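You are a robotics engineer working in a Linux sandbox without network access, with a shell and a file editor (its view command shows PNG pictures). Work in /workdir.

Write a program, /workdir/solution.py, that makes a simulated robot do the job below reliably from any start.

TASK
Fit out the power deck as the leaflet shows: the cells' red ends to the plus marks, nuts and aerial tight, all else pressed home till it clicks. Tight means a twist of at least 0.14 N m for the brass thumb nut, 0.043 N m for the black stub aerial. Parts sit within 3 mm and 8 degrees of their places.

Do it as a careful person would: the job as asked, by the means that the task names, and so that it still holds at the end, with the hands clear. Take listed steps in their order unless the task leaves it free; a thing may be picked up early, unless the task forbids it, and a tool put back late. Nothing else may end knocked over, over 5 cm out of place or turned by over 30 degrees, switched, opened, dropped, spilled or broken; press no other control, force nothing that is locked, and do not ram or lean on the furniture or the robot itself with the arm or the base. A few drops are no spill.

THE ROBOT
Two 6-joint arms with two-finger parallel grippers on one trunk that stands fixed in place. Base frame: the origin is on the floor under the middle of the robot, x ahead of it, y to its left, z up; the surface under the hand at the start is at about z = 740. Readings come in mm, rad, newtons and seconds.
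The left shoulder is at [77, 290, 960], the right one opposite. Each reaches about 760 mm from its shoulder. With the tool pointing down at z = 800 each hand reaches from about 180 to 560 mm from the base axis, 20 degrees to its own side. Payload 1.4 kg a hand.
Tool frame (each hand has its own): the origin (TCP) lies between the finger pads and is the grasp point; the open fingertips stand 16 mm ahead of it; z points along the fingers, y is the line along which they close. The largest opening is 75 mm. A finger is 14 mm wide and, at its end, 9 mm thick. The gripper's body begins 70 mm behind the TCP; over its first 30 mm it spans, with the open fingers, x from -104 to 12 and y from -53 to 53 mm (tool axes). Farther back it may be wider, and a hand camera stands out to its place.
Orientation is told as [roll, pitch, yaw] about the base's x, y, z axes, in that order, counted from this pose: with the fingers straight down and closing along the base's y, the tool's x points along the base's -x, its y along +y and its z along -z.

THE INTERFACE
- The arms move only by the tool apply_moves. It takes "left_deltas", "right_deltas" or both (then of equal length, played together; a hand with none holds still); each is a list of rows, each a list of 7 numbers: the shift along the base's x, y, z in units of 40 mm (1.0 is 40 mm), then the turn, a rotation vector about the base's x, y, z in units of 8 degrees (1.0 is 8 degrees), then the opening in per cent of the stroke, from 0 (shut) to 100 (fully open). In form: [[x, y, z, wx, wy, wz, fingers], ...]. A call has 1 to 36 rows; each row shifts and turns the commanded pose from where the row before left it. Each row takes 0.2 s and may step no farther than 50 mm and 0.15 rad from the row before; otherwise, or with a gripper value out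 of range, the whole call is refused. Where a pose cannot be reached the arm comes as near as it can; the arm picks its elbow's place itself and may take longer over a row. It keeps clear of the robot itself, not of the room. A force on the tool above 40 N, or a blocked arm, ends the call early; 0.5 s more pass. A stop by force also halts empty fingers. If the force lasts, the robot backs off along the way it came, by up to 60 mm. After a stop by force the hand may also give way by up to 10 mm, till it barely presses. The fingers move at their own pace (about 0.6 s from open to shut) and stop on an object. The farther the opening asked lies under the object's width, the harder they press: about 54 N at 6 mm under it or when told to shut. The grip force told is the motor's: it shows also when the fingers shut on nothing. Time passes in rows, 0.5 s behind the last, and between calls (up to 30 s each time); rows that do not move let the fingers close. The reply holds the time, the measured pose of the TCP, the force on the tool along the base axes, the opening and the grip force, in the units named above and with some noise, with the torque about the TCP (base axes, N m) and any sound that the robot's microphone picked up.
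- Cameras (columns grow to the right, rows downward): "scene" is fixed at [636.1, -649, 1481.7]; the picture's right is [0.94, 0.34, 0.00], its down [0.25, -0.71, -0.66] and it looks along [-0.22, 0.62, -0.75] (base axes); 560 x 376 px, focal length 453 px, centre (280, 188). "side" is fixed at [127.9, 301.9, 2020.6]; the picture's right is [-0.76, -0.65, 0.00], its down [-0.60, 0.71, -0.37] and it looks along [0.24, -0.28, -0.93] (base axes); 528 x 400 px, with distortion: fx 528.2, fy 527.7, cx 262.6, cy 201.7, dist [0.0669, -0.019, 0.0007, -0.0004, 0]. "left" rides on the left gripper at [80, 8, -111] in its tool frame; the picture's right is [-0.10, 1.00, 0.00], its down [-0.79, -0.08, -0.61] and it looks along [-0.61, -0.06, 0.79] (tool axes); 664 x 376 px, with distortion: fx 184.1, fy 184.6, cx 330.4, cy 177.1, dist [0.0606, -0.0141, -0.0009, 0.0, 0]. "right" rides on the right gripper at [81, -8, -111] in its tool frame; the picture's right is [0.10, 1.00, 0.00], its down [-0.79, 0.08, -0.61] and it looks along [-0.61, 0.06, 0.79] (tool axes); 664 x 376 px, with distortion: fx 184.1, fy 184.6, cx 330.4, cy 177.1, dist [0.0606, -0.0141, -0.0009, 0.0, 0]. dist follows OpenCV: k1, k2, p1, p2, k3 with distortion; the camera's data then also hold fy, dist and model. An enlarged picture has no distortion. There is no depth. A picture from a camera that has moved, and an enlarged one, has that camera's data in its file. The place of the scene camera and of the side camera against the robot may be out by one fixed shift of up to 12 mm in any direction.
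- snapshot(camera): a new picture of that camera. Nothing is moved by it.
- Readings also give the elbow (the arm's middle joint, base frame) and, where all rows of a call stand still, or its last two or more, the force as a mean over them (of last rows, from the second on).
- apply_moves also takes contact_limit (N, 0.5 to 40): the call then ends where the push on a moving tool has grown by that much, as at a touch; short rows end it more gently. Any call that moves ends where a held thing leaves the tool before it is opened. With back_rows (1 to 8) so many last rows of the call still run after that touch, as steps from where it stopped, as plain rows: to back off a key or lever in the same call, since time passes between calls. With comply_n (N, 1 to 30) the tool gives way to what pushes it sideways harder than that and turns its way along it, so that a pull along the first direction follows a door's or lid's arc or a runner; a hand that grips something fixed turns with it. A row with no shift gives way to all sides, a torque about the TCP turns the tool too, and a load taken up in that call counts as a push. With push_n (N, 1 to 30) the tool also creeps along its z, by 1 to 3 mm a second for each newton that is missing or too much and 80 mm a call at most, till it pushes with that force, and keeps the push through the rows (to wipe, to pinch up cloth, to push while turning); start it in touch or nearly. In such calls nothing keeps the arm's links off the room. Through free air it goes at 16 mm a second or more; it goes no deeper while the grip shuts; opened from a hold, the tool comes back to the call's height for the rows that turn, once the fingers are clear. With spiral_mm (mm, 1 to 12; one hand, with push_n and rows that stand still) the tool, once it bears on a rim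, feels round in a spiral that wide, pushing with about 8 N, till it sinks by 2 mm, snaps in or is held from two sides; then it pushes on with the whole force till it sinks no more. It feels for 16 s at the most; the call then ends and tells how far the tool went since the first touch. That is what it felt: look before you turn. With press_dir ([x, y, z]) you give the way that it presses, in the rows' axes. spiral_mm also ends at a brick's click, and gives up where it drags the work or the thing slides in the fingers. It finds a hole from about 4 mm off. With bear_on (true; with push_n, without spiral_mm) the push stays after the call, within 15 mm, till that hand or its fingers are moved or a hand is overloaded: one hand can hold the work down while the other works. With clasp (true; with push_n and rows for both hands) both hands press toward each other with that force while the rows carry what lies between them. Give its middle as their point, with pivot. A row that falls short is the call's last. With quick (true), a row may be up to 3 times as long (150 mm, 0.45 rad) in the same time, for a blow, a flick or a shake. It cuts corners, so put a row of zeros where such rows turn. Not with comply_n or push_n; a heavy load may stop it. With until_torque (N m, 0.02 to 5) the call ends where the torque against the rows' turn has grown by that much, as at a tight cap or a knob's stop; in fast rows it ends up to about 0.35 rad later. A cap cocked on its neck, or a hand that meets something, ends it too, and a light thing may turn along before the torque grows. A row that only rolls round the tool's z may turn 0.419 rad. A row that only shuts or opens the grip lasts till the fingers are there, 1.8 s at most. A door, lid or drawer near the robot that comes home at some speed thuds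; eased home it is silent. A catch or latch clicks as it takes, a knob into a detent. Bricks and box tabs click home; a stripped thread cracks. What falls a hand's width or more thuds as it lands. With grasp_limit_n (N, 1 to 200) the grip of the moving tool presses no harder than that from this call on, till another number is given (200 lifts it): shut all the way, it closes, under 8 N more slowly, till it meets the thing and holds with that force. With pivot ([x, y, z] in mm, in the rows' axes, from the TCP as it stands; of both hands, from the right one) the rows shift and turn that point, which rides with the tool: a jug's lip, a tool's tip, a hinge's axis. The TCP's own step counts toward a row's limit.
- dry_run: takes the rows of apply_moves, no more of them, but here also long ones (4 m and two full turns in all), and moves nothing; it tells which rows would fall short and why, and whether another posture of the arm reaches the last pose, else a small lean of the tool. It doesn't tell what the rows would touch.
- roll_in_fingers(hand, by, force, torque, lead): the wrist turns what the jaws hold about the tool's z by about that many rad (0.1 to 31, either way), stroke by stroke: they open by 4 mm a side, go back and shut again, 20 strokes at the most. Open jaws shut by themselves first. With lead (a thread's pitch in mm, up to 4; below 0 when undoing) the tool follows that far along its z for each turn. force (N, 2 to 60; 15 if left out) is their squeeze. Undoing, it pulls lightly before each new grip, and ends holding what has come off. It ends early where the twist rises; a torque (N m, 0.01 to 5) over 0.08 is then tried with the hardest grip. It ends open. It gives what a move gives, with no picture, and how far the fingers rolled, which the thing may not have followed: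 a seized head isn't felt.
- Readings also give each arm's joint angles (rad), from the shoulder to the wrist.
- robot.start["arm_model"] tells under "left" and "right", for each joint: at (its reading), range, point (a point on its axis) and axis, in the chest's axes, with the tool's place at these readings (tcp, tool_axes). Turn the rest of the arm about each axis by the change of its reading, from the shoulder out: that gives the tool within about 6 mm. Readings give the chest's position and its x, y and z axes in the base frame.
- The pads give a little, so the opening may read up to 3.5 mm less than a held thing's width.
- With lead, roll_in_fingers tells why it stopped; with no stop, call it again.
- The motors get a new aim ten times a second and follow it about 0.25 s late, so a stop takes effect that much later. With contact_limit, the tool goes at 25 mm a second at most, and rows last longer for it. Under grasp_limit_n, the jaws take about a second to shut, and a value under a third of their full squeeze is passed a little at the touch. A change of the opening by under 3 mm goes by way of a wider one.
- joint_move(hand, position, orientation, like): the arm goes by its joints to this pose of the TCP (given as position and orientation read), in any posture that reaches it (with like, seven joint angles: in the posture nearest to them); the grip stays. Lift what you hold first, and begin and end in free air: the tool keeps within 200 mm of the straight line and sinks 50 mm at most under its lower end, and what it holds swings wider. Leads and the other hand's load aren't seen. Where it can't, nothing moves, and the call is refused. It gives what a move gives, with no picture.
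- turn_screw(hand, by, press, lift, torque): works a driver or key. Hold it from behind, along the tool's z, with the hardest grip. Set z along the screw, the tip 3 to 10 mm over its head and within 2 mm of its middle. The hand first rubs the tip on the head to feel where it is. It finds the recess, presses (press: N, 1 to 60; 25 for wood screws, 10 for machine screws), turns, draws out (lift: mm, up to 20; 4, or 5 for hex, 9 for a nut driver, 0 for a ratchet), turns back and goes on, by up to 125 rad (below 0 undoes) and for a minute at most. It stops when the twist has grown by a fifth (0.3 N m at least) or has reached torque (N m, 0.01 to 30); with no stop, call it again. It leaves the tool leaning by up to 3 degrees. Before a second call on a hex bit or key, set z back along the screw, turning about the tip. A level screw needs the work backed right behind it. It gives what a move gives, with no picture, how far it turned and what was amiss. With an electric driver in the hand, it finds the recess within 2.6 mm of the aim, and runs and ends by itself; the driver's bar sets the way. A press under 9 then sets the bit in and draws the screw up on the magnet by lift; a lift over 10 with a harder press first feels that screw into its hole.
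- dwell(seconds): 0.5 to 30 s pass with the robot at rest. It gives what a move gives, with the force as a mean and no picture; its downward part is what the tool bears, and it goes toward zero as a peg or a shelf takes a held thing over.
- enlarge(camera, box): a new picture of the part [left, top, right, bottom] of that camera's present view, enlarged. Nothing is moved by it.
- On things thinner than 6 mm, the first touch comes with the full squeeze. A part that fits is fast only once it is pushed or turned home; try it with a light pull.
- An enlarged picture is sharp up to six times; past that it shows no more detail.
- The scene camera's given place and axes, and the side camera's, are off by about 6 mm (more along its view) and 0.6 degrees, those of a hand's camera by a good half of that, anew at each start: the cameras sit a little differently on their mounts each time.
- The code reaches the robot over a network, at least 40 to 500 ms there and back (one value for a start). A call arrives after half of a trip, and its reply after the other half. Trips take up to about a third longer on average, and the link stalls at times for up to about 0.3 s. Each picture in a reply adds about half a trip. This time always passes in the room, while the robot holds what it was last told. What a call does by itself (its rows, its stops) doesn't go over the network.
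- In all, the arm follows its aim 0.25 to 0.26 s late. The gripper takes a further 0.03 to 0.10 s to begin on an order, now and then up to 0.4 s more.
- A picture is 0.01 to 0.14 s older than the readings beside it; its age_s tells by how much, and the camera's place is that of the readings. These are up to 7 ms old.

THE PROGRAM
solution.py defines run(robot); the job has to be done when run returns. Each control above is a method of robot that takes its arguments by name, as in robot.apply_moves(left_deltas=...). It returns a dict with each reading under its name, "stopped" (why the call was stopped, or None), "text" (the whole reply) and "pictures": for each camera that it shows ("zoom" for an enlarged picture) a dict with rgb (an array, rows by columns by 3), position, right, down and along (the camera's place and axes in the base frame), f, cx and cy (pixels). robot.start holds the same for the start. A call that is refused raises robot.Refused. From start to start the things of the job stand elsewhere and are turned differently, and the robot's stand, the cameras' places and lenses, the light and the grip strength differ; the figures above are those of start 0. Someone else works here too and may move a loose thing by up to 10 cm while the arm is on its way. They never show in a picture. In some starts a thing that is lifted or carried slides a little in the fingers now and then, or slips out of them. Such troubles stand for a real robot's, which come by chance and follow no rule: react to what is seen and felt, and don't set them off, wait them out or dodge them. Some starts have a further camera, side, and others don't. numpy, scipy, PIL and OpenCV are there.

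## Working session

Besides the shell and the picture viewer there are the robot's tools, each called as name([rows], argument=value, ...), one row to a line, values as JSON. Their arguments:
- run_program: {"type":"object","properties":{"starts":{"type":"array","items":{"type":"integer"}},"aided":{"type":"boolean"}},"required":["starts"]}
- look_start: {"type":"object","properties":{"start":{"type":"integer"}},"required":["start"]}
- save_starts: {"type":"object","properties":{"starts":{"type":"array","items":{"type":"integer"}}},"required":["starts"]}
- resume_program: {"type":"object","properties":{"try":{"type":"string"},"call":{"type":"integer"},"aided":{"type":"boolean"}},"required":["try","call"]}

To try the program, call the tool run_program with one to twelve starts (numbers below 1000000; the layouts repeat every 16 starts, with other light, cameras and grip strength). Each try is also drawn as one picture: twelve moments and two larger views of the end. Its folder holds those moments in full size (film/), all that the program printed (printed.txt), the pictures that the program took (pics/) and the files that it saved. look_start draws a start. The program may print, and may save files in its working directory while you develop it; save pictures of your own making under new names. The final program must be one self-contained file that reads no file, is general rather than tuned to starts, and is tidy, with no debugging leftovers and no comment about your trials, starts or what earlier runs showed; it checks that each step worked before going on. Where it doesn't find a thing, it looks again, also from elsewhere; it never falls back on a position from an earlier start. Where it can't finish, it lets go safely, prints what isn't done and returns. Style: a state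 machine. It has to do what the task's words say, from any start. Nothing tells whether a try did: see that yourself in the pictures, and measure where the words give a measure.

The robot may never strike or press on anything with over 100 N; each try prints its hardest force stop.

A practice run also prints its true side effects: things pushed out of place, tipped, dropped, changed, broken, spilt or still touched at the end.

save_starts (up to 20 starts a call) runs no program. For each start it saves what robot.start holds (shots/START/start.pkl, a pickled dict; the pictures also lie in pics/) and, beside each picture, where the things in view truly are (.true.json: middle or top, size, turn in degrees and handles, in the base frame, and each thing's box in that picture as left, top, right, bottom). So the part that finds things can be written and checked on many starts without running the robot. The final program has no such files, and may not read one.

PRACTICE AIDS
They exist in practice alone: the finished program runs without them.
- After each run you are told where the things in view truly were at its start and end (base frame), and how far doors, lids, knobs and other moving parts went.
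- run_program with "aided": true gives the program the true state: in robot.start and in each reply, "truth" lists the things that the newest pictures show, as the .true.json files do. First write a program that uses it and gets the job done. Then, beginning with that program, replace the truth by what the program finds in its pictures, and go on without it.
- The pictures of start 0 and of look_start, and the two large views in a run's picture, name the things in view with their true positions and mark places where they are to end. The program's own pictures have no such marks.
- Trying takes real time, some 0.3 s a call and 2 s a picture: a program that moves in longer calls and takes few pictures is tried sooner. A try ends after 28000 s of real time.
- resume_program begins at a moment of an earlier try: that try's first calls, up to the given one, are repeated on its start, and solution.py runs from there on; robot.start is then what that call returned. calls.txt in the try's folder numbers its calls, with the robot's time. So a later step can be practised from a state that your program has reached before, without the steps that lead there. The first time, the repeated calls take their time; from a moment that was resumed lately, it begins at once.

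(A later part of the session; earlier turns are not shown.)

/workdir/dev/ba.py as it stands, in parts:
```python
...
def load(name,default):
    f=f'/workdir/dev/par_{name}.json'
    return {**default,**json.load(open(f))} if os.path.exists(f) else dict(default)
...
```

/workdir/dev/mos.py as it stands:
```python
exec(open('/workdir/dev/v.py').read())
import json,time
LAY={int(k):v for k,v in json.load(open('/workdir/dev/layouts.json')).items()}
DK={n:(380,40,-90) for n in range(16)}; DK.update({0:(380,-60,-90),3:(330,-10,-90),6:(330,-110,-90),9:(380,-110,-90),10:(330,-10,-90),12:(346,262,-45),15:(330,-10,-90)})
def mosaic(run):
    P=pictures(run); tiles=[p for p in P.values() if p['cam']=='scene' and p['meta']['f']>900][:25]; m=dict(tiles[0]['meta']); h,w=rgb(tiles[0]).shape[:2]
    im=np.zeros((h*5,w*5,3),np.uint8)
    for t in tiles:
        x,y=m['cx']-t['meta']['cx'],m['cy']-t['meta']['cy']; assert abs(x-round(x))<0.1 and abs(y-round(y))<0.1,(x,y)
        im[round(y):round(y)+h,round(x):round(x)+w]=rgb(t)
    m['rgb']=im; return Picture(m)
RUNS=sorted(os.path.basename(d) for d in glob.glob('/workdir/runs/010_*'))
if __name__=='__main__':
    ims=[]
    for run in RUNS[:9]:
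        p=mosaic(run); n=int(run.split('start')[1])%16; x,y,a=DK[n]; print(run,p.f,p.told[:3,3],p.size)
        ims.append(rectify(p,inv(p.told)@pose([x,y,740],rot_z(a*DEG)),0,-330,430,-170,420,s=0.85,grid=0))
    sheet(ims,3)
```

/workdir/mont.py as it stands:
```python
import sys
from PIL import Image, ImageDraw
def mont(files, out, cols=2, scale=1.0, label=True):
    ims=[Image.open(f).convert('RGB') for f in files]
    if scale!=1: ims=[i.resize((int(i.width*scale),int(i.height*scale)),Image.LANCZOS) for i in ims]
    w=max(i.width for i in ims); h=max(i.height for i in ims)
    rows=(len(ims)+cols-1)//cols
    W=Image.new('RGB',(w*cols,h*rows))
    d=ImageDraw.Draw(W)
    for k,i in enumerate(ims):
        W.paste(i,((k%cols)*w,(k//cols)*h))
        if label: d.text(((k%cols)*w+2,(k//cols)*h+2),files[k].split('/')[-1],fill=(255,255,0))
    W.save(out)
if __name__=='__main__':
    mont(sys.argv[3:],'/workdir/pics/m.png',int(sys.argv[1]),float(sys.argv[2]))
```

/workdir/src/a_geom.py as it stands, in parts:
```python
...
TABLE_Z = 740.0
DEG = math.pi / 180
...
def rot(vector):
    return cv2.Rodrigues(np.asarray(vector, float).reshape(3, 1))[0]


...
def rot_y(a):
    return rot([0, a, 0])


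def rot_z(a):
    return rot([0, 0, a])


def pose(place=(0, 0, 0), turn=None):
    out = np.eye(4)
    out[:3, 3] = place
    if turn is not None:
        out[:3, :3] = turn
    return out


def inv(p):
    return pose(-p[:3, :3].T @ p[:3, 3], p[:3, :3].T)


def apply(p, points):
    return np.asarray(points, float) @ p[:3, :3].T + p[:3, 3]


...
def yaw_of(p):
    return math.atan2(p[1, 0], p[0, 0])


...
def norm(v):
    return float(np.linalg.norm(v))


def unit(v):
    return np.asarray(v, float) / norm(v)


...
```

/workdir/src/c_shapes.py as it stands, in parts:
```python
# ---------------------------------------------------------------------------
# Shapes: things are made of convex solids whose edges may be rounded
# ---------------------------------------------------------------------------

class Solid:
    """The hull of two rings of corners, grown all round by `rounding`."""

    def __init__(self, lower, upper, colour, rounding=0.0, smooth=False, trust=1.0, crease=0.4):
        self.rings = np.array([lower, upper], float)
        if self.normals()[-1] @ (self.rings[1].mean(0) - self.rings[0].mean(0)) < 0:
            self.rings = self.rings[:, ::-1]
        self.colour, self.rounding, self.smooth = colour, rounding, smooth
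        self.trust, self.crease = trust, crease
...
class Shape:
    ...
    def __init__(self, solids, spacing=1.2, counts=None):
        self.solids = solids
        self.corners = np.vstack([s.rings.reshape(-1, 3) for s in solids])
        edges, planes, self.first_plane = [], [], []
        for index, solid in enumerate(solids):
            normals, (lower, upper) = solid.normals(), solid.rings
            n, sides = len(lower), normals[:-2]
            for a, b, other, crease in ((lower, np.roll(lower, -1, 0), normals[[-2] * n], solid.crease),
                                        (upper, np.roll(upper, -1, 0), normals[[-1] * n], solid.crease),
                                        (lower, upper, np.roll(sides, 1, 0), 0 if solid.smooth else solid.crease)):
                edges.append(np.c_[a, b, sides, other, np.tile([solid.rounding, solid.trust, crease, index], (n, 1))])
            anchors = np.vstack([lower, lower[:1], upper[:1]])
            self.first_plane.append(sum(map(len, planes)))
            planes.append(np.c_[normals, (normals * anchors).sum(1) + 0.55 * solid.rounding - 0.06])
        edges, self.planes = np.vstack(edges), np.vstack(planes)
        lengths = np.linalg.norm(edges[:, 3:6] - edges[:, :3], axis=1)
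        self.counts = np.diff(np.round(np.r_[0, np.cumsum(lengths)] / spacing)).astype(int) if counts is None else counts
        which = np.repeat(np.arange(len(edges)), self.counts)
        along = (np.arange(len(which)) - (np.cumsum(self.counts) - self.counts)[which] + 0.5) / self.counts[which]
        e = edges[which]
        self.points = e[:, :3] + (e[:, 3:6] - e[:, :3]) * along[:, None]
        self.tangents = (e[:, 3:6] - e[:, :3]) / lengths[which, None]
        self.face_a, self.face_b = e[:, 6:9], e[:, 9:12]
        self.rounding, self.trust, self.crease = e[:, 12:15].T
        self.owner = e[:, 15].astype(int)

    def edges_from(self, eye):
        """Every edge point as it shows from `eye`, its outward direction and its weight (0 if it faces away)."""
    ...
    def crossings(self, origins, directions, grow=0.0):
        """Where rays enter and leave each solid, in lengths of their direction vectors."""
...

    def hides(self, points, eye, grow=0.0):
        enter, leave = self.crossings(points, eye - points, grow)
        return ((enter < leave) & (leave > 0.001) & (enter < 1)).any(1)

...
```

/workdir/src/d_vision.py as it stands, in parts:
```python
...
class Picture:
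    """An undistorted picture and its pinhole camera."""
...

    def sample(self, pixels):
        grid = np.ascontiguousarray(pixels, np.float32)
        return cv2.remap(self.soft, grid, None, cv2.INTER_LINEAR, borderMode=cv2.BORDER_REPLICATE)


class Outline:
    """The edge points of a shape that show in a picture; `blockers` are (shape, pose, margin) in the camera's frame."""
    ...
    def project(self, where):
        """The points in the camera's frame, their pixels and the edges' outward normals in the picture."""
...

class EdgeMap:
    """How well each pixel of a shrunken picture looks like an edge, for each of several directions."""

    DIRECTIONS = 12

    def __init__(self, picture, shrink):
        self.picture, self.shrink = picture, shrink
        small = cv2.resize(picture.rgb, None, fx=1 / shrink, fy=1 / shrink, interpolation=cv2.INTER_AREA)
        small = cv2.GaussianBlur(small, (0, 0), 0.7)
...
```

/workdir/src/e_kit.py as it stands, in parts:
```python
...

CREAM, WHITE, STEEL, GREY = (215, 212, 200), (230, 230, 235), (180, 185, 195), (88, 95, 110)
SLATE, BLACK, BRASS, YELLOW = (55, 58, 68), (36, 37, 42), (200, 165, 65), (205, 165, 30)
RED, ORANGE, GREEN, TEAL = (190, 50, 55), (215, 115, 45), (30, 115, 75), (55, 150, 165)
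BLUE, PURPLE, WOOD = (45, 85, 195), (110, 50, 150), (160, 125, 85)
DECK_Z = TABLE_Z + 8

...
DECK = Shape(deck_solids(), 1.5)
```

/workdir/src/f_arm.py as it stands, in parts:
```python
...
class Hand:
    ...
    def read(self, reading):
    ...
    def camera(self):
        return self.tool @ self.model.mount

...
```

View /workdir/pics/m.png

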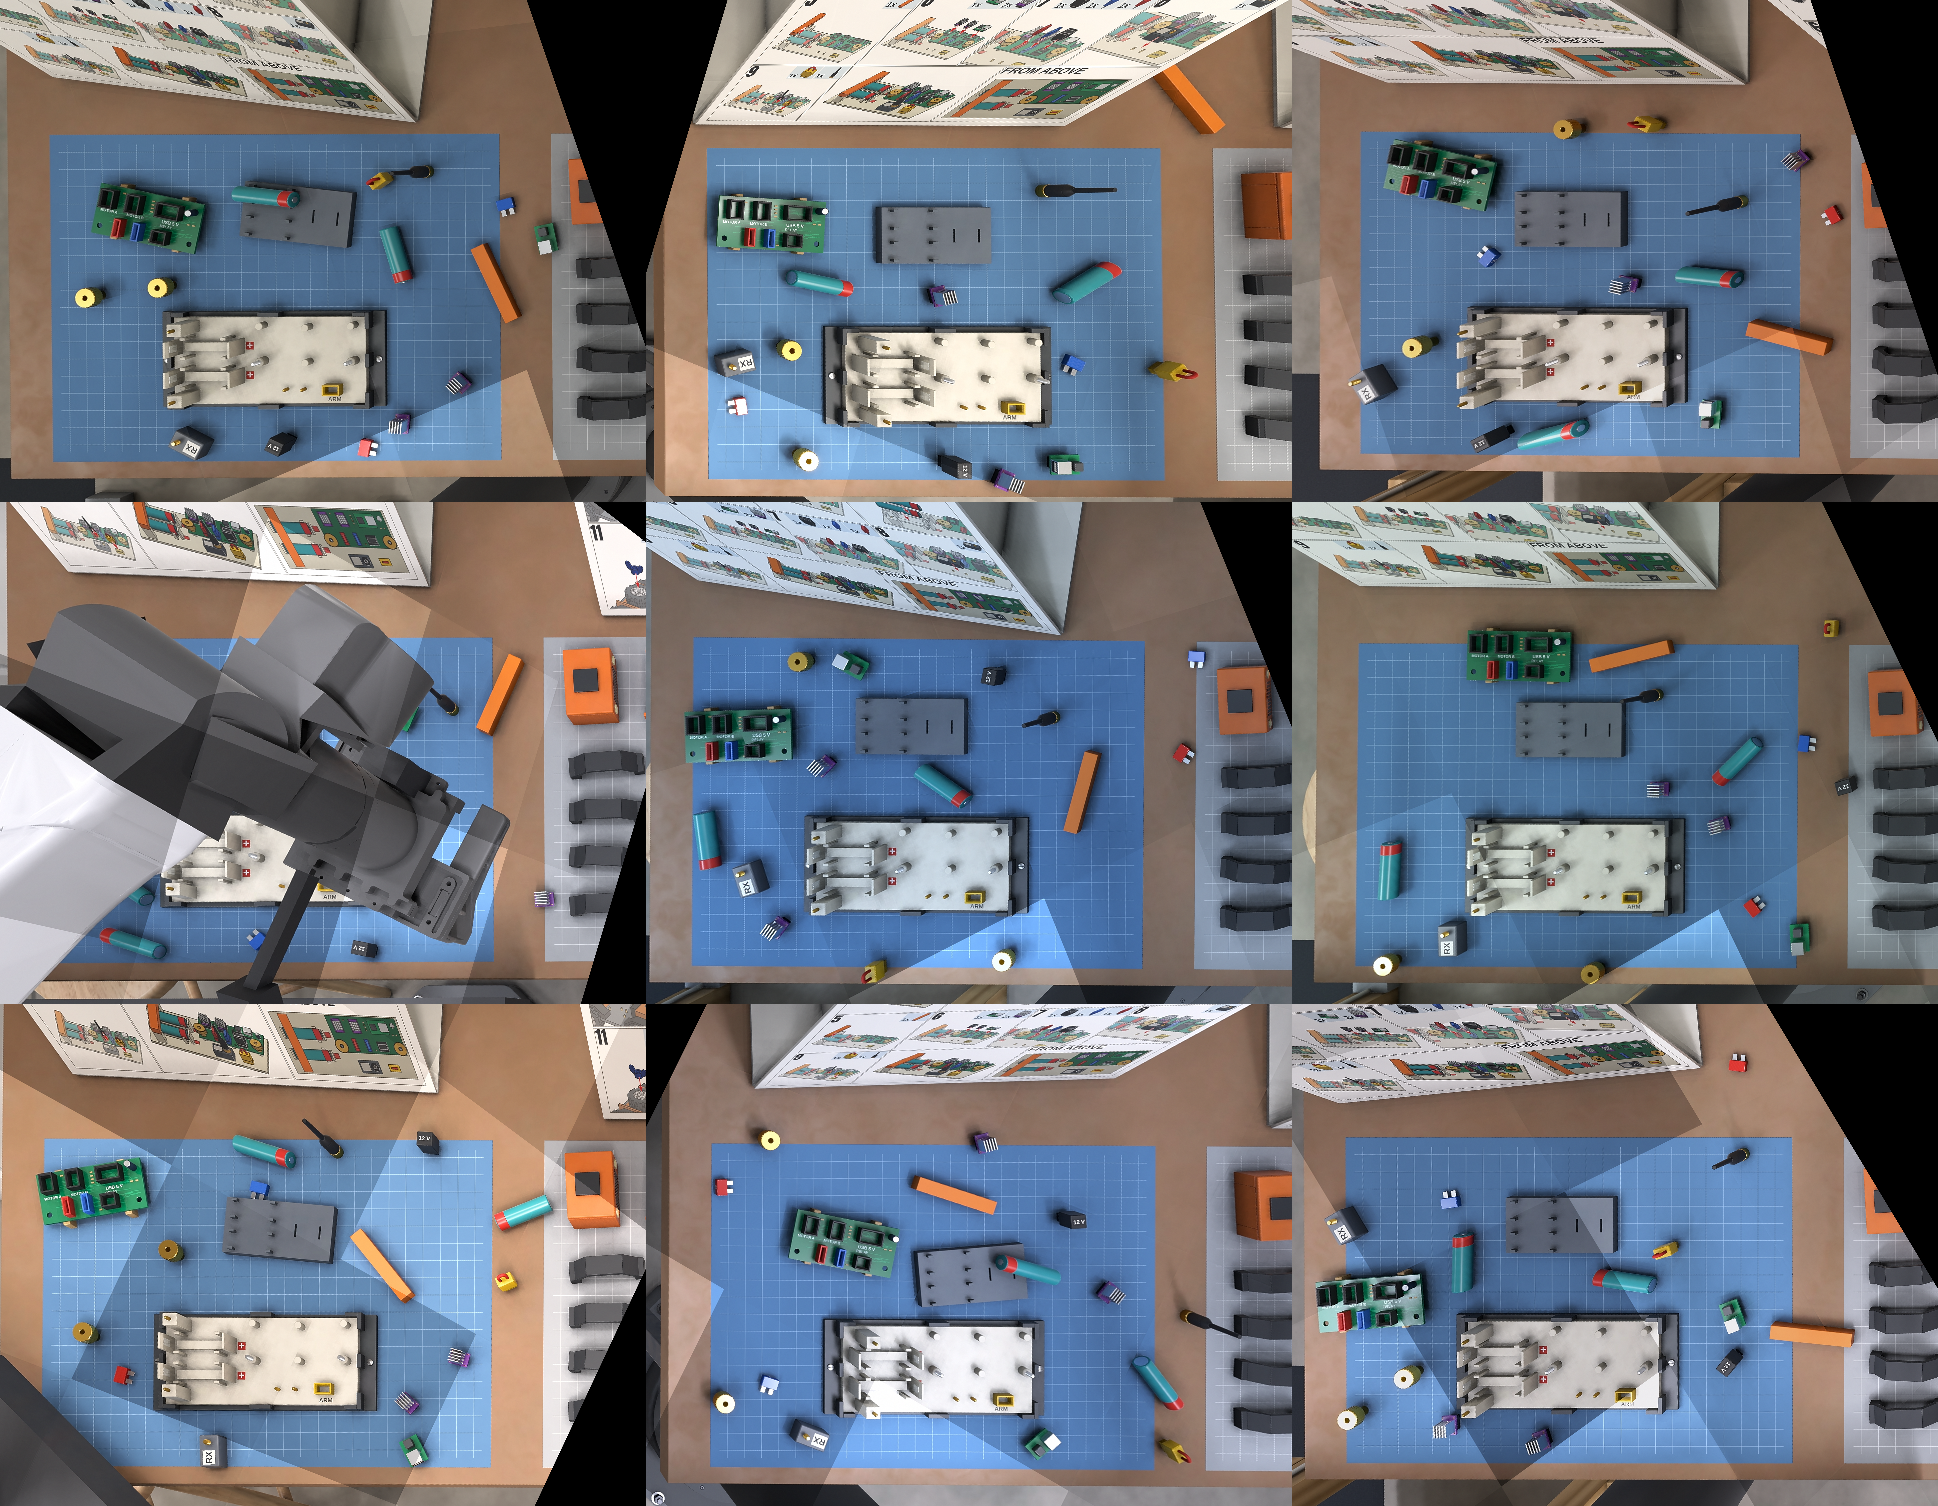

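```bash
cd /workdir; python3 - <<'E'
import json
L=json.load(open('dev/layouts.json'))
print(type(L['0'])); 
x=L['0']
print(json.dumps(x)[:1500])
E
cat dev/e6.py; ls runs; ls runs/010_start17 runs/010_start17/pics | head -50
```

```text
<class 'list'>
[{"name": "green main board", "centre": [574.0, 109.0, 755.0], "size": [120.0, 58.0, 11.0], "yaw": -115.0, "tilt": 0, "foot_top_z": [750.0, 761.0], "box": [302, 188, 353, 212]}, {"name": "brass thumb nut", "centre": [280.0, 40.0, 749.0], "size": [22.0, 22.0, 18.0], "yaw": 147.0, "tilt": 0, "foot_top_z": [740.0, 758.0], "box": [251, 71, 267, 88]}, {"name": "brass thumb nut", "centre": [630.0, -28.0, 749.0], "size": [22.0, 22.0, 18.0], "yaw": -55.0, "tilt": 0, "foot_top_z": [740.0, 758.0]}, {"name": "teal round cell", "centre": [340.0, 194.0, 749.0], "size": [65.0, 18.0, 18.0], "yaw": -130.0, "tilt": 0, "foot_top_z": [740.0, 758.0], "box": [340, 89, 375, 119]}, {"name": "teal round cell", "centre": [302.0, 99.0, 749.0], "size": [65.0, 18.0, 18.0], "yaw": 29.0, "tilt": 0, "foot_top_z": [740.0, 758.0], "box": [282, 66, 316, 108]}, {"name": "orange cell clamp", "centre": [425.0, -345.0, 745.0], "size": [16.0, 94.0, 11.0], "yaw": -14.0, "tilt": 0, "foot_top_z": [740.0, 751.0], "box": [78, 169, 137, 180]}, {"name": "finned motor driver", "centre": [478.0, -135.0, 750.0], "size": [16.0, 22.0, 20.0], "yaw": 5.0, "tilt": 0, "foot_top_z": [740.0, 760.0], "box": [211, 179, 224, 189]}, {"name": "finned motor driver", "centre": [474.0, -82.0, 750.0], "size": [16.0, 22.0, 20.0], "yaw": 122.0, "tilt": 0, "foot_top_z": [740.0, 760.0], "box": [233, 174, 246, 185]}, {"name": "green charger module", "centre": [400.0, -246.0, 748.0], "size": [33.0, 22.0, 16.0], "yaw": -98.0, "tilt": 0, "foot_top_
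LOG=open('dbg.txt','w',buffering=1)
def log(*a): print(*a,file=LOG)
BODY=[box(-46,0,116,106,-100,-64,SLATE)]
def hand_blockers(hand,margin=1.5): return [(Shape(finger_solids(hand.gap*hand.GAP_SCALE)+BODY,20),inv(hand.model.mount),margin)]
def sight(hand,shape,where,point,zoom,blockers,q='arm',floor=(0.25,0.08)):
    picture=hand.look(point,zoom); q=hand.q if q=='arm' else None
    guess,slopes=hand.model.predict(q,hand.sense,where)
    at=apply(inv(hand.camera),point); M=motion_at(guess[:3,3]-at); fl=M@np.linalg.inv(spread(np.eye(4),*floor))@M.T
    cov=slopes@hand.model.covariance@slopes.T+4*fl; Mi=np.linalg.inv(M); sd=np.sqrt(np.diag(Mi@cov@Mi.T)); px=norm(sd[:2])*picture.f/at[2]
    starts=[guess]; reaches=(8,5,3)
    if px>4:
        S=np.random.default_rng(0).multivariate_normal(np.zeros(6),cov,40 if px>12 else 10)*1.3; gs=[guess]
        for x in S:
            g=moved(guess,x); p2=picture.pixels(apply(g@inv(guess),at)); gs.append(swung(picture,g,picture.pixels(at)-p2))
        starts=[g for s,g in search(picture,shape,gs,3.5*px,blockers,keep=4,shrink=3 if px>12 else 2)]; reaches=(14,9,6,4,3)
    fit=max((Fit(picture,shape,g,guess,np.linalg.inv(cov),blockers,reaches) for g in starts),key=lambda f:f.score)
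    d=Mi@difference(guess,fit.pose)
    log(hand.robot.n-1,hand.side,'sight px',round(px,1),'score',round(fit.score,2),fit.count,d[:3],d[3:]/DEG)
    if fit.score>0.45: hand.model.learn(q,hand.sense,where,fit.pose,np.linalg.inv(fit.evidence+spread(np.eye(4),50,20))+fl)
    return fit
def viewpoint(hand,point,roll,dist):
    f=hand.kinematics.foot; az=math.atan2(point[1]-f[1],point[0]-f[0])
    for tilt in (0,10,20,30):
        R=rot_z(az)@rot_y(-tilt*DEG)@rot_z(roll)@TOOL_DOWN; T=pose(point-apply(pose(turn=R)@hand.model.mount,[0,-0.18*dist,dist]),R); T[2,3]=max(T[2,3],835)
        if hand.model.margin(T)>0.1 and T[0,3]>260: return T
def run(robot):
    robot=Logged(robot); hands={s:Hand(robot,s) for s in ('left','right')}
    def park(h):
        sg=1 if h.side=='left' else -1
        if h.tool[2,3]<900: h.shift([-10,0,40])
        h.swing(pose([225,sg*430,1000],rot_z(sg*0.5)@TOOL_DOWN))
    for h in hands.values(): park(h)
    robot.snapshot(camera='scene')
    H,W=robot.start['pictures']['scene']['rgb'].shape[:2]
    for j in range(5):
        for i in range(5): enlarged(robot,'scene',np.array([(i+.5)*W/5,(j+.5)*H/5]),5)
002_start0
003_start12
004_start0
005_start0
005_start16
005_start32
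005_start48
006_start0
006_start1
006_start3
006_start9
007_start0
008_start0
009_start12
009_start2
010_start17
010_start18
010_start21
010_start22
010_start23
010_start26
010_start28
010_start30
010_start31
runs/010_start17:
calls.txt
dbg.txt
film
film.png
log.pkl
pics
printed.txt
solution.py

runs/010_start17/pics:
000_left.json
000_left.png
000_right.json
000_right.png
000_scene.json
000_scene.png
000_side.json
000_side.png
004_scene.json
004_scene.png
005_zoom.json
005_zoom.png
006_zoom.json
006_zoom.png
007_zoom.json
007_zoom.png
008_zoom.json
008_zoom.png
009_zoom.json
009_zoom.png
010_zoom.json
010_zoom.png
011_zoom.json
011_zoom.png
012_zoom.json
012_zoom.png
013_zoom.json
013_zoom.png
014_zoom.json
014_zoom.png
015_zoom.json
015_zoom.png
016_zoom.json
016_zoom.png
017_zoom.json
017_zoom.png
018_zoom.json
018_zoom.png
019_zoom.json
```

```bash
cd /workdir
ls shots/0 shots/0/pics; python3 mont.py 3 0.9 shots/{0,2,3,6,8,12}/pics/000_left.png shots/{9,12,15}/pics/000_right.png; python3 - <<'E'
import pickle,numpy as np
for n in range(16):
    s=pickle.load(open(f'/workdir/shots/{n}/start.pkl','rb'))
    p=s['pictures']['left']; print(n,s['left_position'],s['right_position'],p['rgb'].shape,round(p['f']),np.round(s['pictures']['scene']['position']),s['chest position'])
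print(np.round(s['arm_model']['left']['range'],2))
E
```

```text
shots/0:
pics
start.pkl

shots/0/pics:
000_left.json
000_left.png
000_left.true.json
000_right.json
000_right.png
000_right.true.json
000_scene.json
000_scene.png
000_scene.true.json
000_side.json
000_side.png
000_side.true.json
0 [302.5, 141.6, 980.2] [308.7, -128.3, 959.0] (376, 664, 3) 184 [ 636. -649. 1482.] [-0.0, -0.0, 959.8]
1 [349.8, 183.3, 959.1] [260.5, -460.7, 957.9] (376, 664, 3) 184 [ 769. -561. 1604.] [0.0, -0.2, 959.9]
2 [334.7, 263.4, 958.8] [294.9, -402.2, 955.4] (376, 664, 3) 184 [ 735.  382. 1588.] [-0.1, 0.0, 959.8]
3 [338.2, 203.8, 958.9] [306.4, -133.5, 959.0] (376, 664, 3) 184 [ 720. -428. 1592.] [0.1, -0.0, 960.2]
4 [345.6, 193.5, 958.6] [271.6, -451.7, 991.4] (376, 664, 3) 184 [ 701. -570. 1608.] [0.0, -0.0, 960.0]
5 [306.2, 134.8, 982.3] [322.7, -89.1, 958.8] (376, 664, 3) 184 [ 815. -382. 1488.] [0.2, 0.2, 959.9]
6 [267.7, 50.0, 980.8] [336.1, -257.1, 1021.4] (376, 664, 3) 184 [ 195. -800. 1467.] [-0.2, 0.0, 960.0]
7 [320.8, 230.5, 985.4] [298.2, -401.4, 957.1] (376, 664, 3) 184 [ 814. -641. 1383.] [0.1, 0.1, 960.0]
8 [366.4, 295.1, 958.6] [287.1, -422.9, 1012.8] (376, 664, 3) 184 [ 800. -691. 1368.] [0.0, -0.1, 960.0]
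9 [273.2, 22.9, 959.1] [281.1, -277.2, 992.0] (376, 664, 3) 184 [ 701.  312. 1537.] [-0.0, -0.0, 960.1]
10 [321.6, 91.8, 959.0] [309.3, -245.9, 958.5] (376, 664, 3) 184 [ 745. -628. 1420.] [-0.1, -0.1, 960.0]
11 [296.7, 152.7, 1014.7] [271.4, -450.9, 988.4] (376, 664, 3) 184 [ 525. -551. 1624.] [0.1, -0.0, 959.9]
12 [302.6, 356.5, 958.5] [315.6, -348.0, 957.1] (376, 664, 3) 184 [ 706. -554. 1431.] [-0.1, 0.1, 960.0]
13 [348.7, 231.7, 958.7] [279.4, -434.2, 979.4] (376, 664, 3) 184 [ 742. -583. 1563.] [0.1, -0.0, 960.1]
14 [279.3, 182.6, 1010.2] [282.3, -427.3, 957.1] (376, 664, 3) 184 [ 718.  592. 1410.] [0.0, -0.0, 959.9]
15 [299.1, 149.5, 995.7] [280.5, -431.8, 1011.8] (376, 664, 3) 184 [ 644. -754. 1348.] [-0.1, 0.0, 960.0]
[[-2.58  3.02]
 [-1.54  2.06]
 [ 0.    0.  ]
 [ 0.03  3.05]
 [-1.54  1.54]
 [ 0.03  3.11]
 [-2.06  2.06]]
```

View /workdir/pics/m.png

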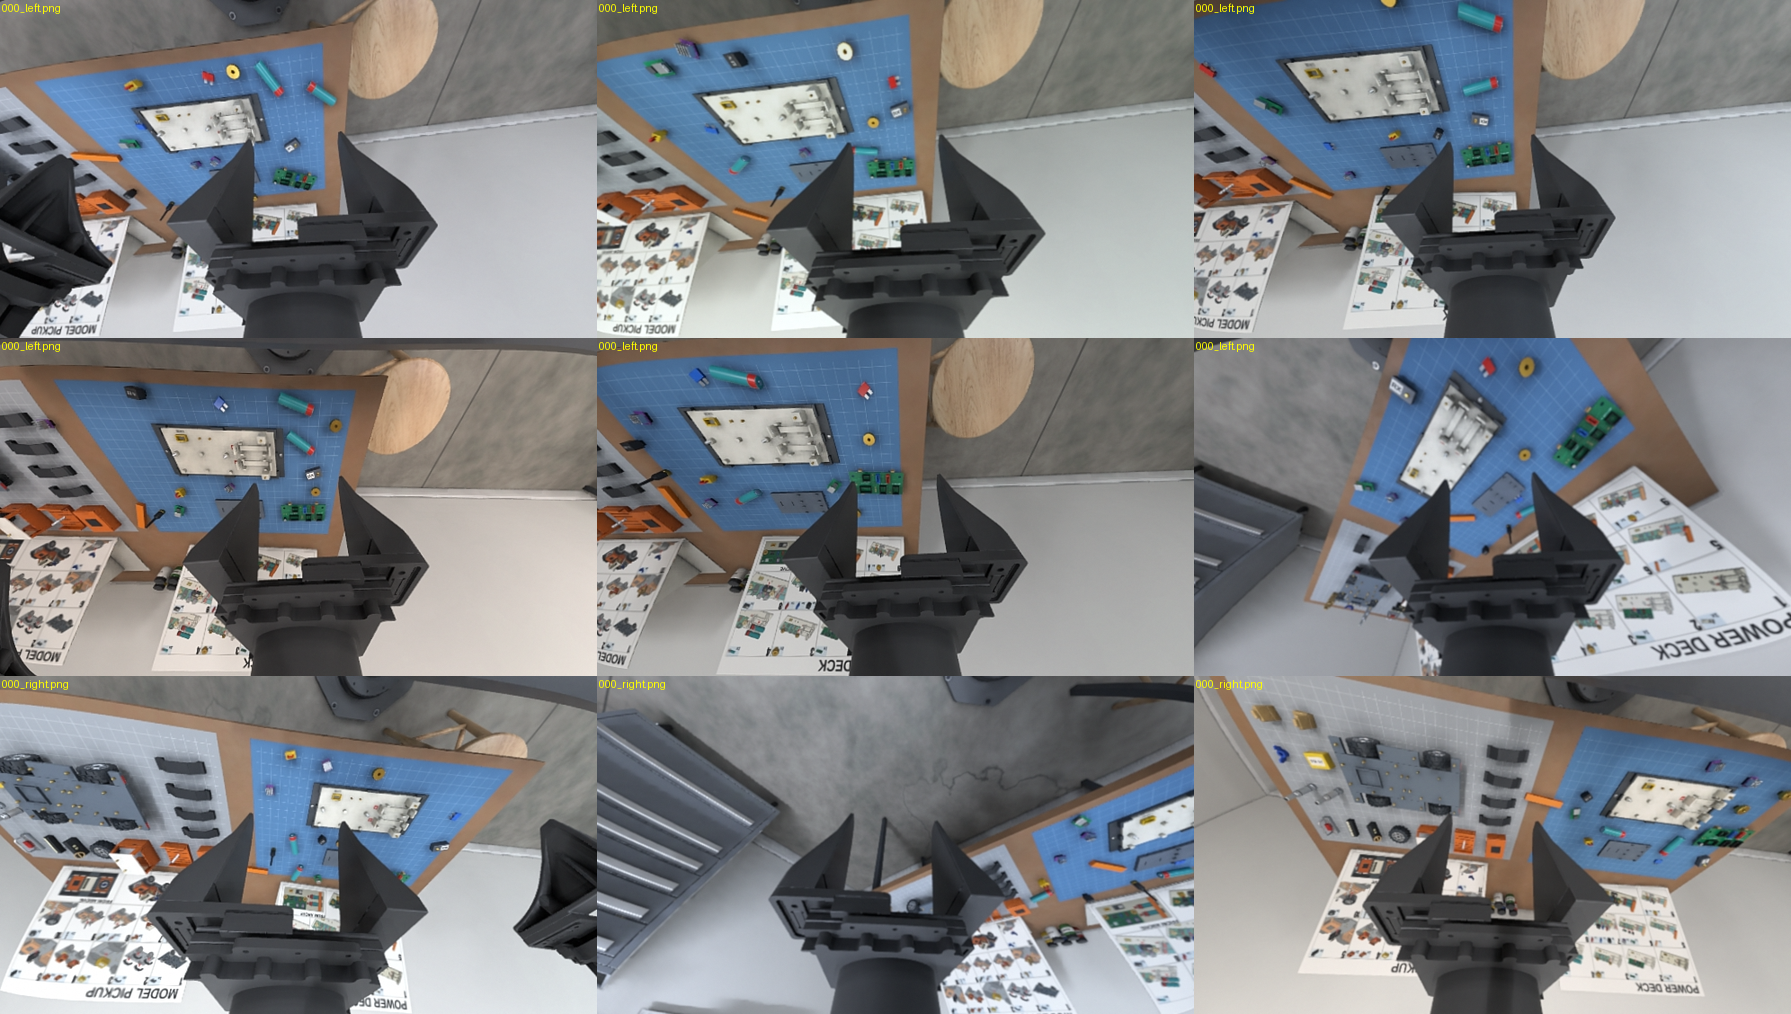

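```bash
cd /workdir; python3 - <<'E'
import re
s=open('src/c_shapes.py').read()
s=s.replace('''    def hides(self, points, eye, grow=0.0):''','''    def surface_from(self, eye, count):
        """Points scattered over what shows from `eye`, and the solids that they lie on."""
        low, high = self.corners.min(0), self.corners.max(0)
        rays = low + (high - low) * (np.arange(3 * count)[:, None] * [0.8191725, 0.6710436, 0.5497005] % 1) - eye
        enter, leave = self.crossings(eye[None], rays, 0.08)
        enter = np.where(enter < leave, enter, np.inf)
        hit = np.resize(np.flatnonzero(np.isfinite(enter.min(1))), count)
        return eye + rays[hit] * enter[hit].min(1, keepdims=True), enter[hit].argmin(1)

    def hides(self, points, eye, grow=0.0):''')
s=s.replace('''# Shapes: things are made of convex solids whose edges may be rounded
# ---------------------------------------------------------------------------
''','''# Shapes: things are made of convex solids whose edges may be rounded
# ---------------------------------------------------------------------------

PALETTE = np.array([(215, 212, 200), (230, 230, 235), (180, 185, 195), (88, 95, 110), (55, 58, 68), (36, 37, 42),
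                    (200, 165, 65), (205, 165, 30), (190, 50, 55), (215, 115, 45), (30, 115, 75), (55, 150, 165),
                    (45, 85, 195), (110, 50, 150), (160, 125, 85)])
(CREAM, WHITE, STEEL, GREY, SLATE, BLACK,
 BRASS, YELLOW, RED, ORANGE, GREEN, TEAL,
 BLUE, PURPLE, WOOD) = range(len(PALETTE))

''')
s=s.replace('''        self.corners = np.vstack([s.rings.reshape(-1, 3) for s in solids])
''','''        self.corners = np.vstack([s.rings.reshape(-1, 3) for s in solids])
        self.colours = np.array([s.colour for s in solids])
''')
open('src/c_shapes.py','w').write(s)
s=open('src/e_kit.py').read()
a=s.index('CREAM, WHITE'); b=s.index('DECK_Z =')
s=s[:a]+s[b:]
open('src/e_kit.py','w').write(s)
s=open('src/d_vision.py').read()
a=s.index('class EdgeMap:')
s=s[:a]+'''def colour_bins(rgb):
    return np.clip(rgb, 0, 255).astype(int) // 8 @ [1024, 32, 1]


def colour_density(rgb, blur):
    counts = np.bincount(colour_bins(rgb).ravel(), minlength=32 ** 3).reshape(32, 32, 32)
    return ndimage.gaussian_filter(counts / counts.sum(), blur).ravel().astype(np.float32)


def appearances(colour, glare=0.25):
    """How likely a surface is to show in each colour, given shade, glare and the camera's cast."""
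    chance, n = np.random.default_rng(0), 40000
    shade = np.exp(chance.normal(-0.12, 0.36, (n, 1)))
    sheen = chance.exponential(np.where(chance.random((n, 1)) < glare, 50, 4))
    return colour_density((np.array(colour) * shade + sheen) * chance.normal(1, 0.07, (n, 3)), 0.8)


APPEARANCES = np.array([appearances(colour) for colour in PALETTE])


class Cues:
    """Maps of a shrunken picture: where it shows an edge of each direction, and each colour of the kit."""

    DIRECTIONS = 12

    def __init__(self, picture, shrink, reach, blockers=()):
        self.picture, self.shrink, self.reach = picture, shrink, reach
        small = cv2.resize(picture.rgb, None, fx=1 / shrink, fy=1 / shrink, interpolation=cv2.INTER_AREA)
        self.free = cv2.resize(picture.free(blockers), small.shape[1::-1], interpolation=cv2.INTER_NEAREST) > 0
        self.common = colour_density(small[self.free], 1.0) + 2e-5
        self.colours = APPEARANCES[:, colour_bins(small)]
        self.colours /= self.colours + self.common[colour_bins(small)]
        small = cv2.GaussianBlur(small, (0, 0), 0.7)
        gx, gy = (cv2.Sobel(small, cv2.CV_32F, *order, scale=1 / 8) for order in ((1, 0), (0, 1)))
        xx, xy, yy = (gx * gx).sum(2), (gx * gy).sum(2), (gy * gy).sum(2)
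        edges = []
        for angle in np.arange(self.DIRECTIONS) * math.pi / self.DIRECTIONS:
            c, s = math.cos(angle), math.sin(angle)
            across = np.maximum(c * c * xx + 2 * c * s * xy + s * s * yy, 0)
            edges.append((across / (xx + yy + 1e-3)) ** 4 * np.sqrt(across / (across + 12.0 ** 2)))
        maps = np.where(self.free, np.concatenate([edges, self.colours]), np.float32(0.12))
        maps = np.pad(maps, [(0, 0), *[(2 * reach + 1,) * 2] * 2], constant_values=0.12)
        self.windows = np.lib.stride_tricks.sliding_window_view(maps, (2 * reach + 1,) * 2, axis=(1, 2))

    def gather(self, pixels, channels):
        spots = np.round((pixels + 0.5) / self.shrink - 0.5).astype(int) + self.reach + 1
        spots = np.clip(spots, 0, np.array(self.windows.shape[2:0:-1]) - 1)
        return self.windows[channels, spots[..., 1], spots[..., 0]]

    def edge_match(self, pixels, normals):
        """For each shift within reach, the mean response at these edge points."""
        ways = np.round(np.arctan2(normals[..., 1], normals[..., 0]) / math.pi * self.DIRECTIONS).astype(int)
        return self.gather(pixels, ways % self.DIRECTIONS).mean(-3)

    def colour_match(self, pixels, colours):
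        return self.gather(pixels, self.DIRECTIONS + colours).mean(-3)


def by_weight(weights, count):
    """Indices spread evenly over the weights."""
    return np.searchsorted(np.cumsum(weights), (np.arange(count) + 0.5) / count * weights.sum())


def swung(picture, where, shift):
    """The pose turned about the camera so that the picture's middle shifts by so many pixels."""
    a, b = unit(picture.rays(picture.size / 2)), unit(picture.rays(picture.size / 2 + shift))
    return pose(turn=rot(np.cross(a, b))) @ where


def search(picture, shape, guesses, radius, blockers=(), keep=3, shrink=2):
    """The best matches of a shape's edges within `radius` pixels of the guessed poses, best first."""
    cues, found = Cues(picture, shrink, int(radius / shrink)), []
    for guess in guesses:
        outline = Outline(picture, shape, guess, blockers, most=200)
        if len(outline) < 12:
            continue
        _, pixels, normals = outline.project(guess)
        chosen = by_weight(outline.weight, 150)
        scores = cues.edge_match(pixels[chosen], normals[chosen])
        for _ in range(2):
            _, score, _, at = cv2.minMaxLoc(scores)
            found.append((score, swung(picture, guess, (np.array(at) - cues.reach) * shrink)))
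            cv2.circle(scores, at, 4, 0, -1)
    found.sort(key=lambda item: -item[0])
    return [where for _, where in found[:keep]]


class Posture:
    """One way in which a shape can rest on the table, with templates to find it by."""

    def __init__(self, shape, rest, turns):
        self.shape, self.rest, self.turns, self.templates = shape, rest, np.asarray(turns), {}
        self.height = apply(rest, shape.corners)[:, 2].max()

    def seen_from(self, elevation):
        """Edge points, their tangents, surface points and their colours at each turn, for an eye toward +x."""
        if elevation not in self.templates:
            shape, rows, views = self.shape, [], {}
            for turn in self.turns:
                near = round(turn / 0.26)
                if near not in views:
                    eye = apply(inv(self.rest) @ pose(turn=rot_z(-0.26 * near) @ rot_y(-elevation)), [350, 0, 0])
                    points, _, weight, _ = shape.edges_from(eye)
                    edge = by_weight(weight, 250)
                    edge = edge[~shape.hides(points[edge], eye)]
                    edge = edge[by_weight(np.ones(len(edge)), 56)]
                    surface, solids = shape.surface_from(eye, 40)
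                    views[near] = points[edge], points[edge] + 0.1 * shape.tangents[edge], surface, shape.colours[solids]
                where = pose(turn=rot_z(turn)) @ self.rest
                rows.append([*(apply(where, points) for points in views[near][:3]), views[near][3]])
            self.templates[elevation] = [np.array(column) for column in zip(*rows)]
        return self.templates[elevation]

    def match(self, cues, camera, pixel):
        """The best score and pose of this posture round a pixel."""
        picture = cues.picture
        place = ground(picture, camera, pixel, TABLE_Z + self.height / 2) - [0, 0, self.height / 2]
        eye = unit(camera[:3, 3] - place)
        facing = rot_z(math.atan2(eye[1], eye[0]))
        *points, colours = self.seen_from(round(math.asin(eye[2]) / 0.17) * 0.17)
        edge, ahead, surface = (picture.pixels(apply(inv(camera) @ pose(place, facing), p)) for p in points)
        scores = cues.colour_match(surface, colours)
        if scores.max() < 0.3:
            return 0.0, None
        scores *= cues.edge_match(edge, (ahead - edge)[..., ::-1] * [1, -1])
        turn, row, column = np.unravel_index(scores.argmax(), scores.shape)
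        pixel = pixel + (np.array([column, row]) - cues.reach) * cues.shrink
        place = ground(picture, camera, pixel, TABLE_Z + self.height / 2) - [0, 0, self.height / 2]
        return float(scores.max()), pose(place, facing @ rot_z(self.turns[turn])) @ self.rest


def ground(picture, camera, pixels, z=TABLE_Z):
    """Where the rays through pixels come down to a height."""
    rays = picture.rays(pixels) @ camera[:3, :3].T
    return camera[:3, 3] + rays * (z - camera[2, 3]) / np.minimum(rays[..., 2:], -1e-3)
'''
s=s.replace('''    def sample(self, pixels):''','''    def free(self, blockers):
        """A mask of the pixels that the blockers leave free."""
        mask = np.ones(self.size[::-1], np.uint8)
        for shape, where, margin in blockers:
            for solid in shape.solids:
                seen = apply(where, solid.rings.reshape(-1, 3))
                hull = cv2.convexHull(np.clip(self.pixels(seen), -2e4, 2e4).astype(np.int32))
                cv2.fillConvexPoly(mask, hull, 0)
                cv2.polylines(mask, [hull], True, 0, int(np.clip(2 * (margin + solid.rounding) * self.f / seen[:, 2].max(), 1, 60)))
        return mask

    def sample(self, pixels):''')
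open('src/d_vision.py','w').write(s)
E
cat > dev/t.py <<'E'
exec(open('/workdir/dev/mos.py').read().split("if __name__")[0])
def undist(p,zoom=1.0):
    K=np.array([[p['f'],0,p['cx']-.5],[0,p['fy'],p['cy']-.5],[0,0,1]]); K2=K.copy(); K2[1,1]=K[0,0]
    q=dict(p); q['rgb']=cv2.undistort(p['rgb'],K,np.array(p['dist']),None,K2); return Picture(q)
P=Posture(DECK,pose([0,0,8]),np.arange(48)*math.pi/24)
ims=[]
for n in range(16):
  s=pickle.load(open(f'/workdir/shots/{n}/start.pkl','rb'))
  for side in('left','right'):
    p=undist(s['pictures'][side]); t=time.time(); c=Cues(p,2,12); res=[]
    for y in range(24,250,50):
        for x in range(24,664,50):
            g=ground(p,p.told,np.array([x,y]))
            if norm(g-p.told[:3,3])<750: res.append(P.match(c,p.told,np.array([x,y])))
    res.sort(key=lambda r:-r[0]); b=res[0]
    far=[r[0] for r in res if r[1] is not None and norm(r[1][:3,3]-b[1][:3,3])>100]
    print(n,side,round(b[0],2),b[1][:3,3],round(yaw_of(b[1])/DEG),DK[n],np.array(far[:2]),round(time.time()-t,1))
E
python3 dev/t.py
```

```text
0 left 0.2 [376.66 -72.05 748.  ] -92 (380, -60, -90) [0.14 0.13] 1.3
0 right 0.2 [376.22 -46.24 748.  ] -97 (380, -60, -90) [0.17 0.17] 0.3
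1 left 0.29 [368.89  43.89 748.  ] -89 (380, 40, -90) [0.22 0.2 ] 0.3
1 right 0.21 [328.87  40.9  748.  ] 101 (380, 40, -90) [0.16 0.15] 0.2
2 left 0.22 [370.34  33.85 748.  ] -84 (380, 40, -90) [0.16 0.14] 0.2
2 right 0.28 [392.61  17.15 748.  ] -92 (380, 40, -90) [0.17 0.16] 0.3
3 left 0.22 [325.51 -21.99 748.  ] -94 (330, -10, -90) [0.15 0.1 ] 0.2
3 right 0.18 [328.13  -8.42 748.  ] -91 (330, -10, -90) [0.15 0.14] 0.2
4 left 0.17 [745.73 206.38 748.  ] -98 (380, 40, -90) [0.16 0.15] 0.2
4 right 0.17 [296.86  -8.07 748.  ] -86 (380, 40, -90) [0.15 0.14] 0.2
5 left 0.21 [368.03  50.6  748.  ] 91 (380, 40, -90) [0.17 0.16] 0.2
5 right 0.19 [709.5  -44.25 748.  ] -87 (380, 40, -90) [0.15 0.15] 0.2
6 left 0.24 [ 324.38 -116.54  748.  ] -100 (330, -110, -90) [0.14 0.13] 0.2
6 right 0.17 [ 347.27 -109.74  748.  ] 96 (330, -110, -90) [0.17 0.16] 0.2
7 left 0.22 [375.78  31.26 748.  ] -92 (380, 40, -90) [0.15 0.13] 0.2
7 right 0.24 [376.47  31.79 748.  ] -84 (380, 40, -90) [0.15 0.13] 0.3
8 left 0.28 [371.17  52.53 748.  ] -94 (380, 40, -90) [0.13 0.13] 0.2
8 right 0.19 [336.98  47.34 748.  ] 90 (380, 40, -90) [0.16 0.13] 0.2
9 left 0.18 [ 379.1  -124.74  748.  ] -93 (380, -110, -90) [0.15 0.12] 0.2
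9 right 0.19 [ 753.32 -183.36  748.  ] 79 (380, -110, -90) [0.18 0.18] 0.3
10 left 0.15 [742.3 120.4 748. ] -80 (330, -10, -90) [0.14 0.14] 0.2
10 right 0.25 [338.37 -13.79 748.  ] 84 (330, -10, -90) [0.2  0.18] 0.3
11 left 0.36 [326.64  -2.12 748.  ] -89 (380, 40, -90) [0.17 0.16] 0.2
11 right 0.22 [296.3   -7.87 748.  ] -86 (380, 40, -90) [0.16 0.15] 0.2
12 left 0.17 [351.76 262.35 748.  ] 136 (346, 262, -45) [0.13 0.12] 0.2
12 right 0.12 [ 617.07 -408.34  748.  ] -8 (346, 262, -45) [0.11 0.1 ] 0.2
13 left 0.24 [388.72  36.82 748.  ] -91 (380, 40, -90) [0.15 0.11] 0.2
13 right 0.19 [342.76  16.86 748.  ] -79 (380, 40, -90) [0.18 0.15] 0.2
14 left 0.19 [707.73 127.22 748.  ] 75 (380, 40, -90) [0.16 0.13] 0.2
14 right 0.25 [386.64  41.71 748.  ] 86 (380, 40, -90) [0.13 0.12] 0.2
15 left 0.23 [343.98 -14.68 748.  ] -92 (330, -10, -90) [0.2  0.19] 0.2
15 right 0.16 [343.62  -3.71 748.  ] 83 (330, -10, -90) [0.16 0.15] 0.2
```

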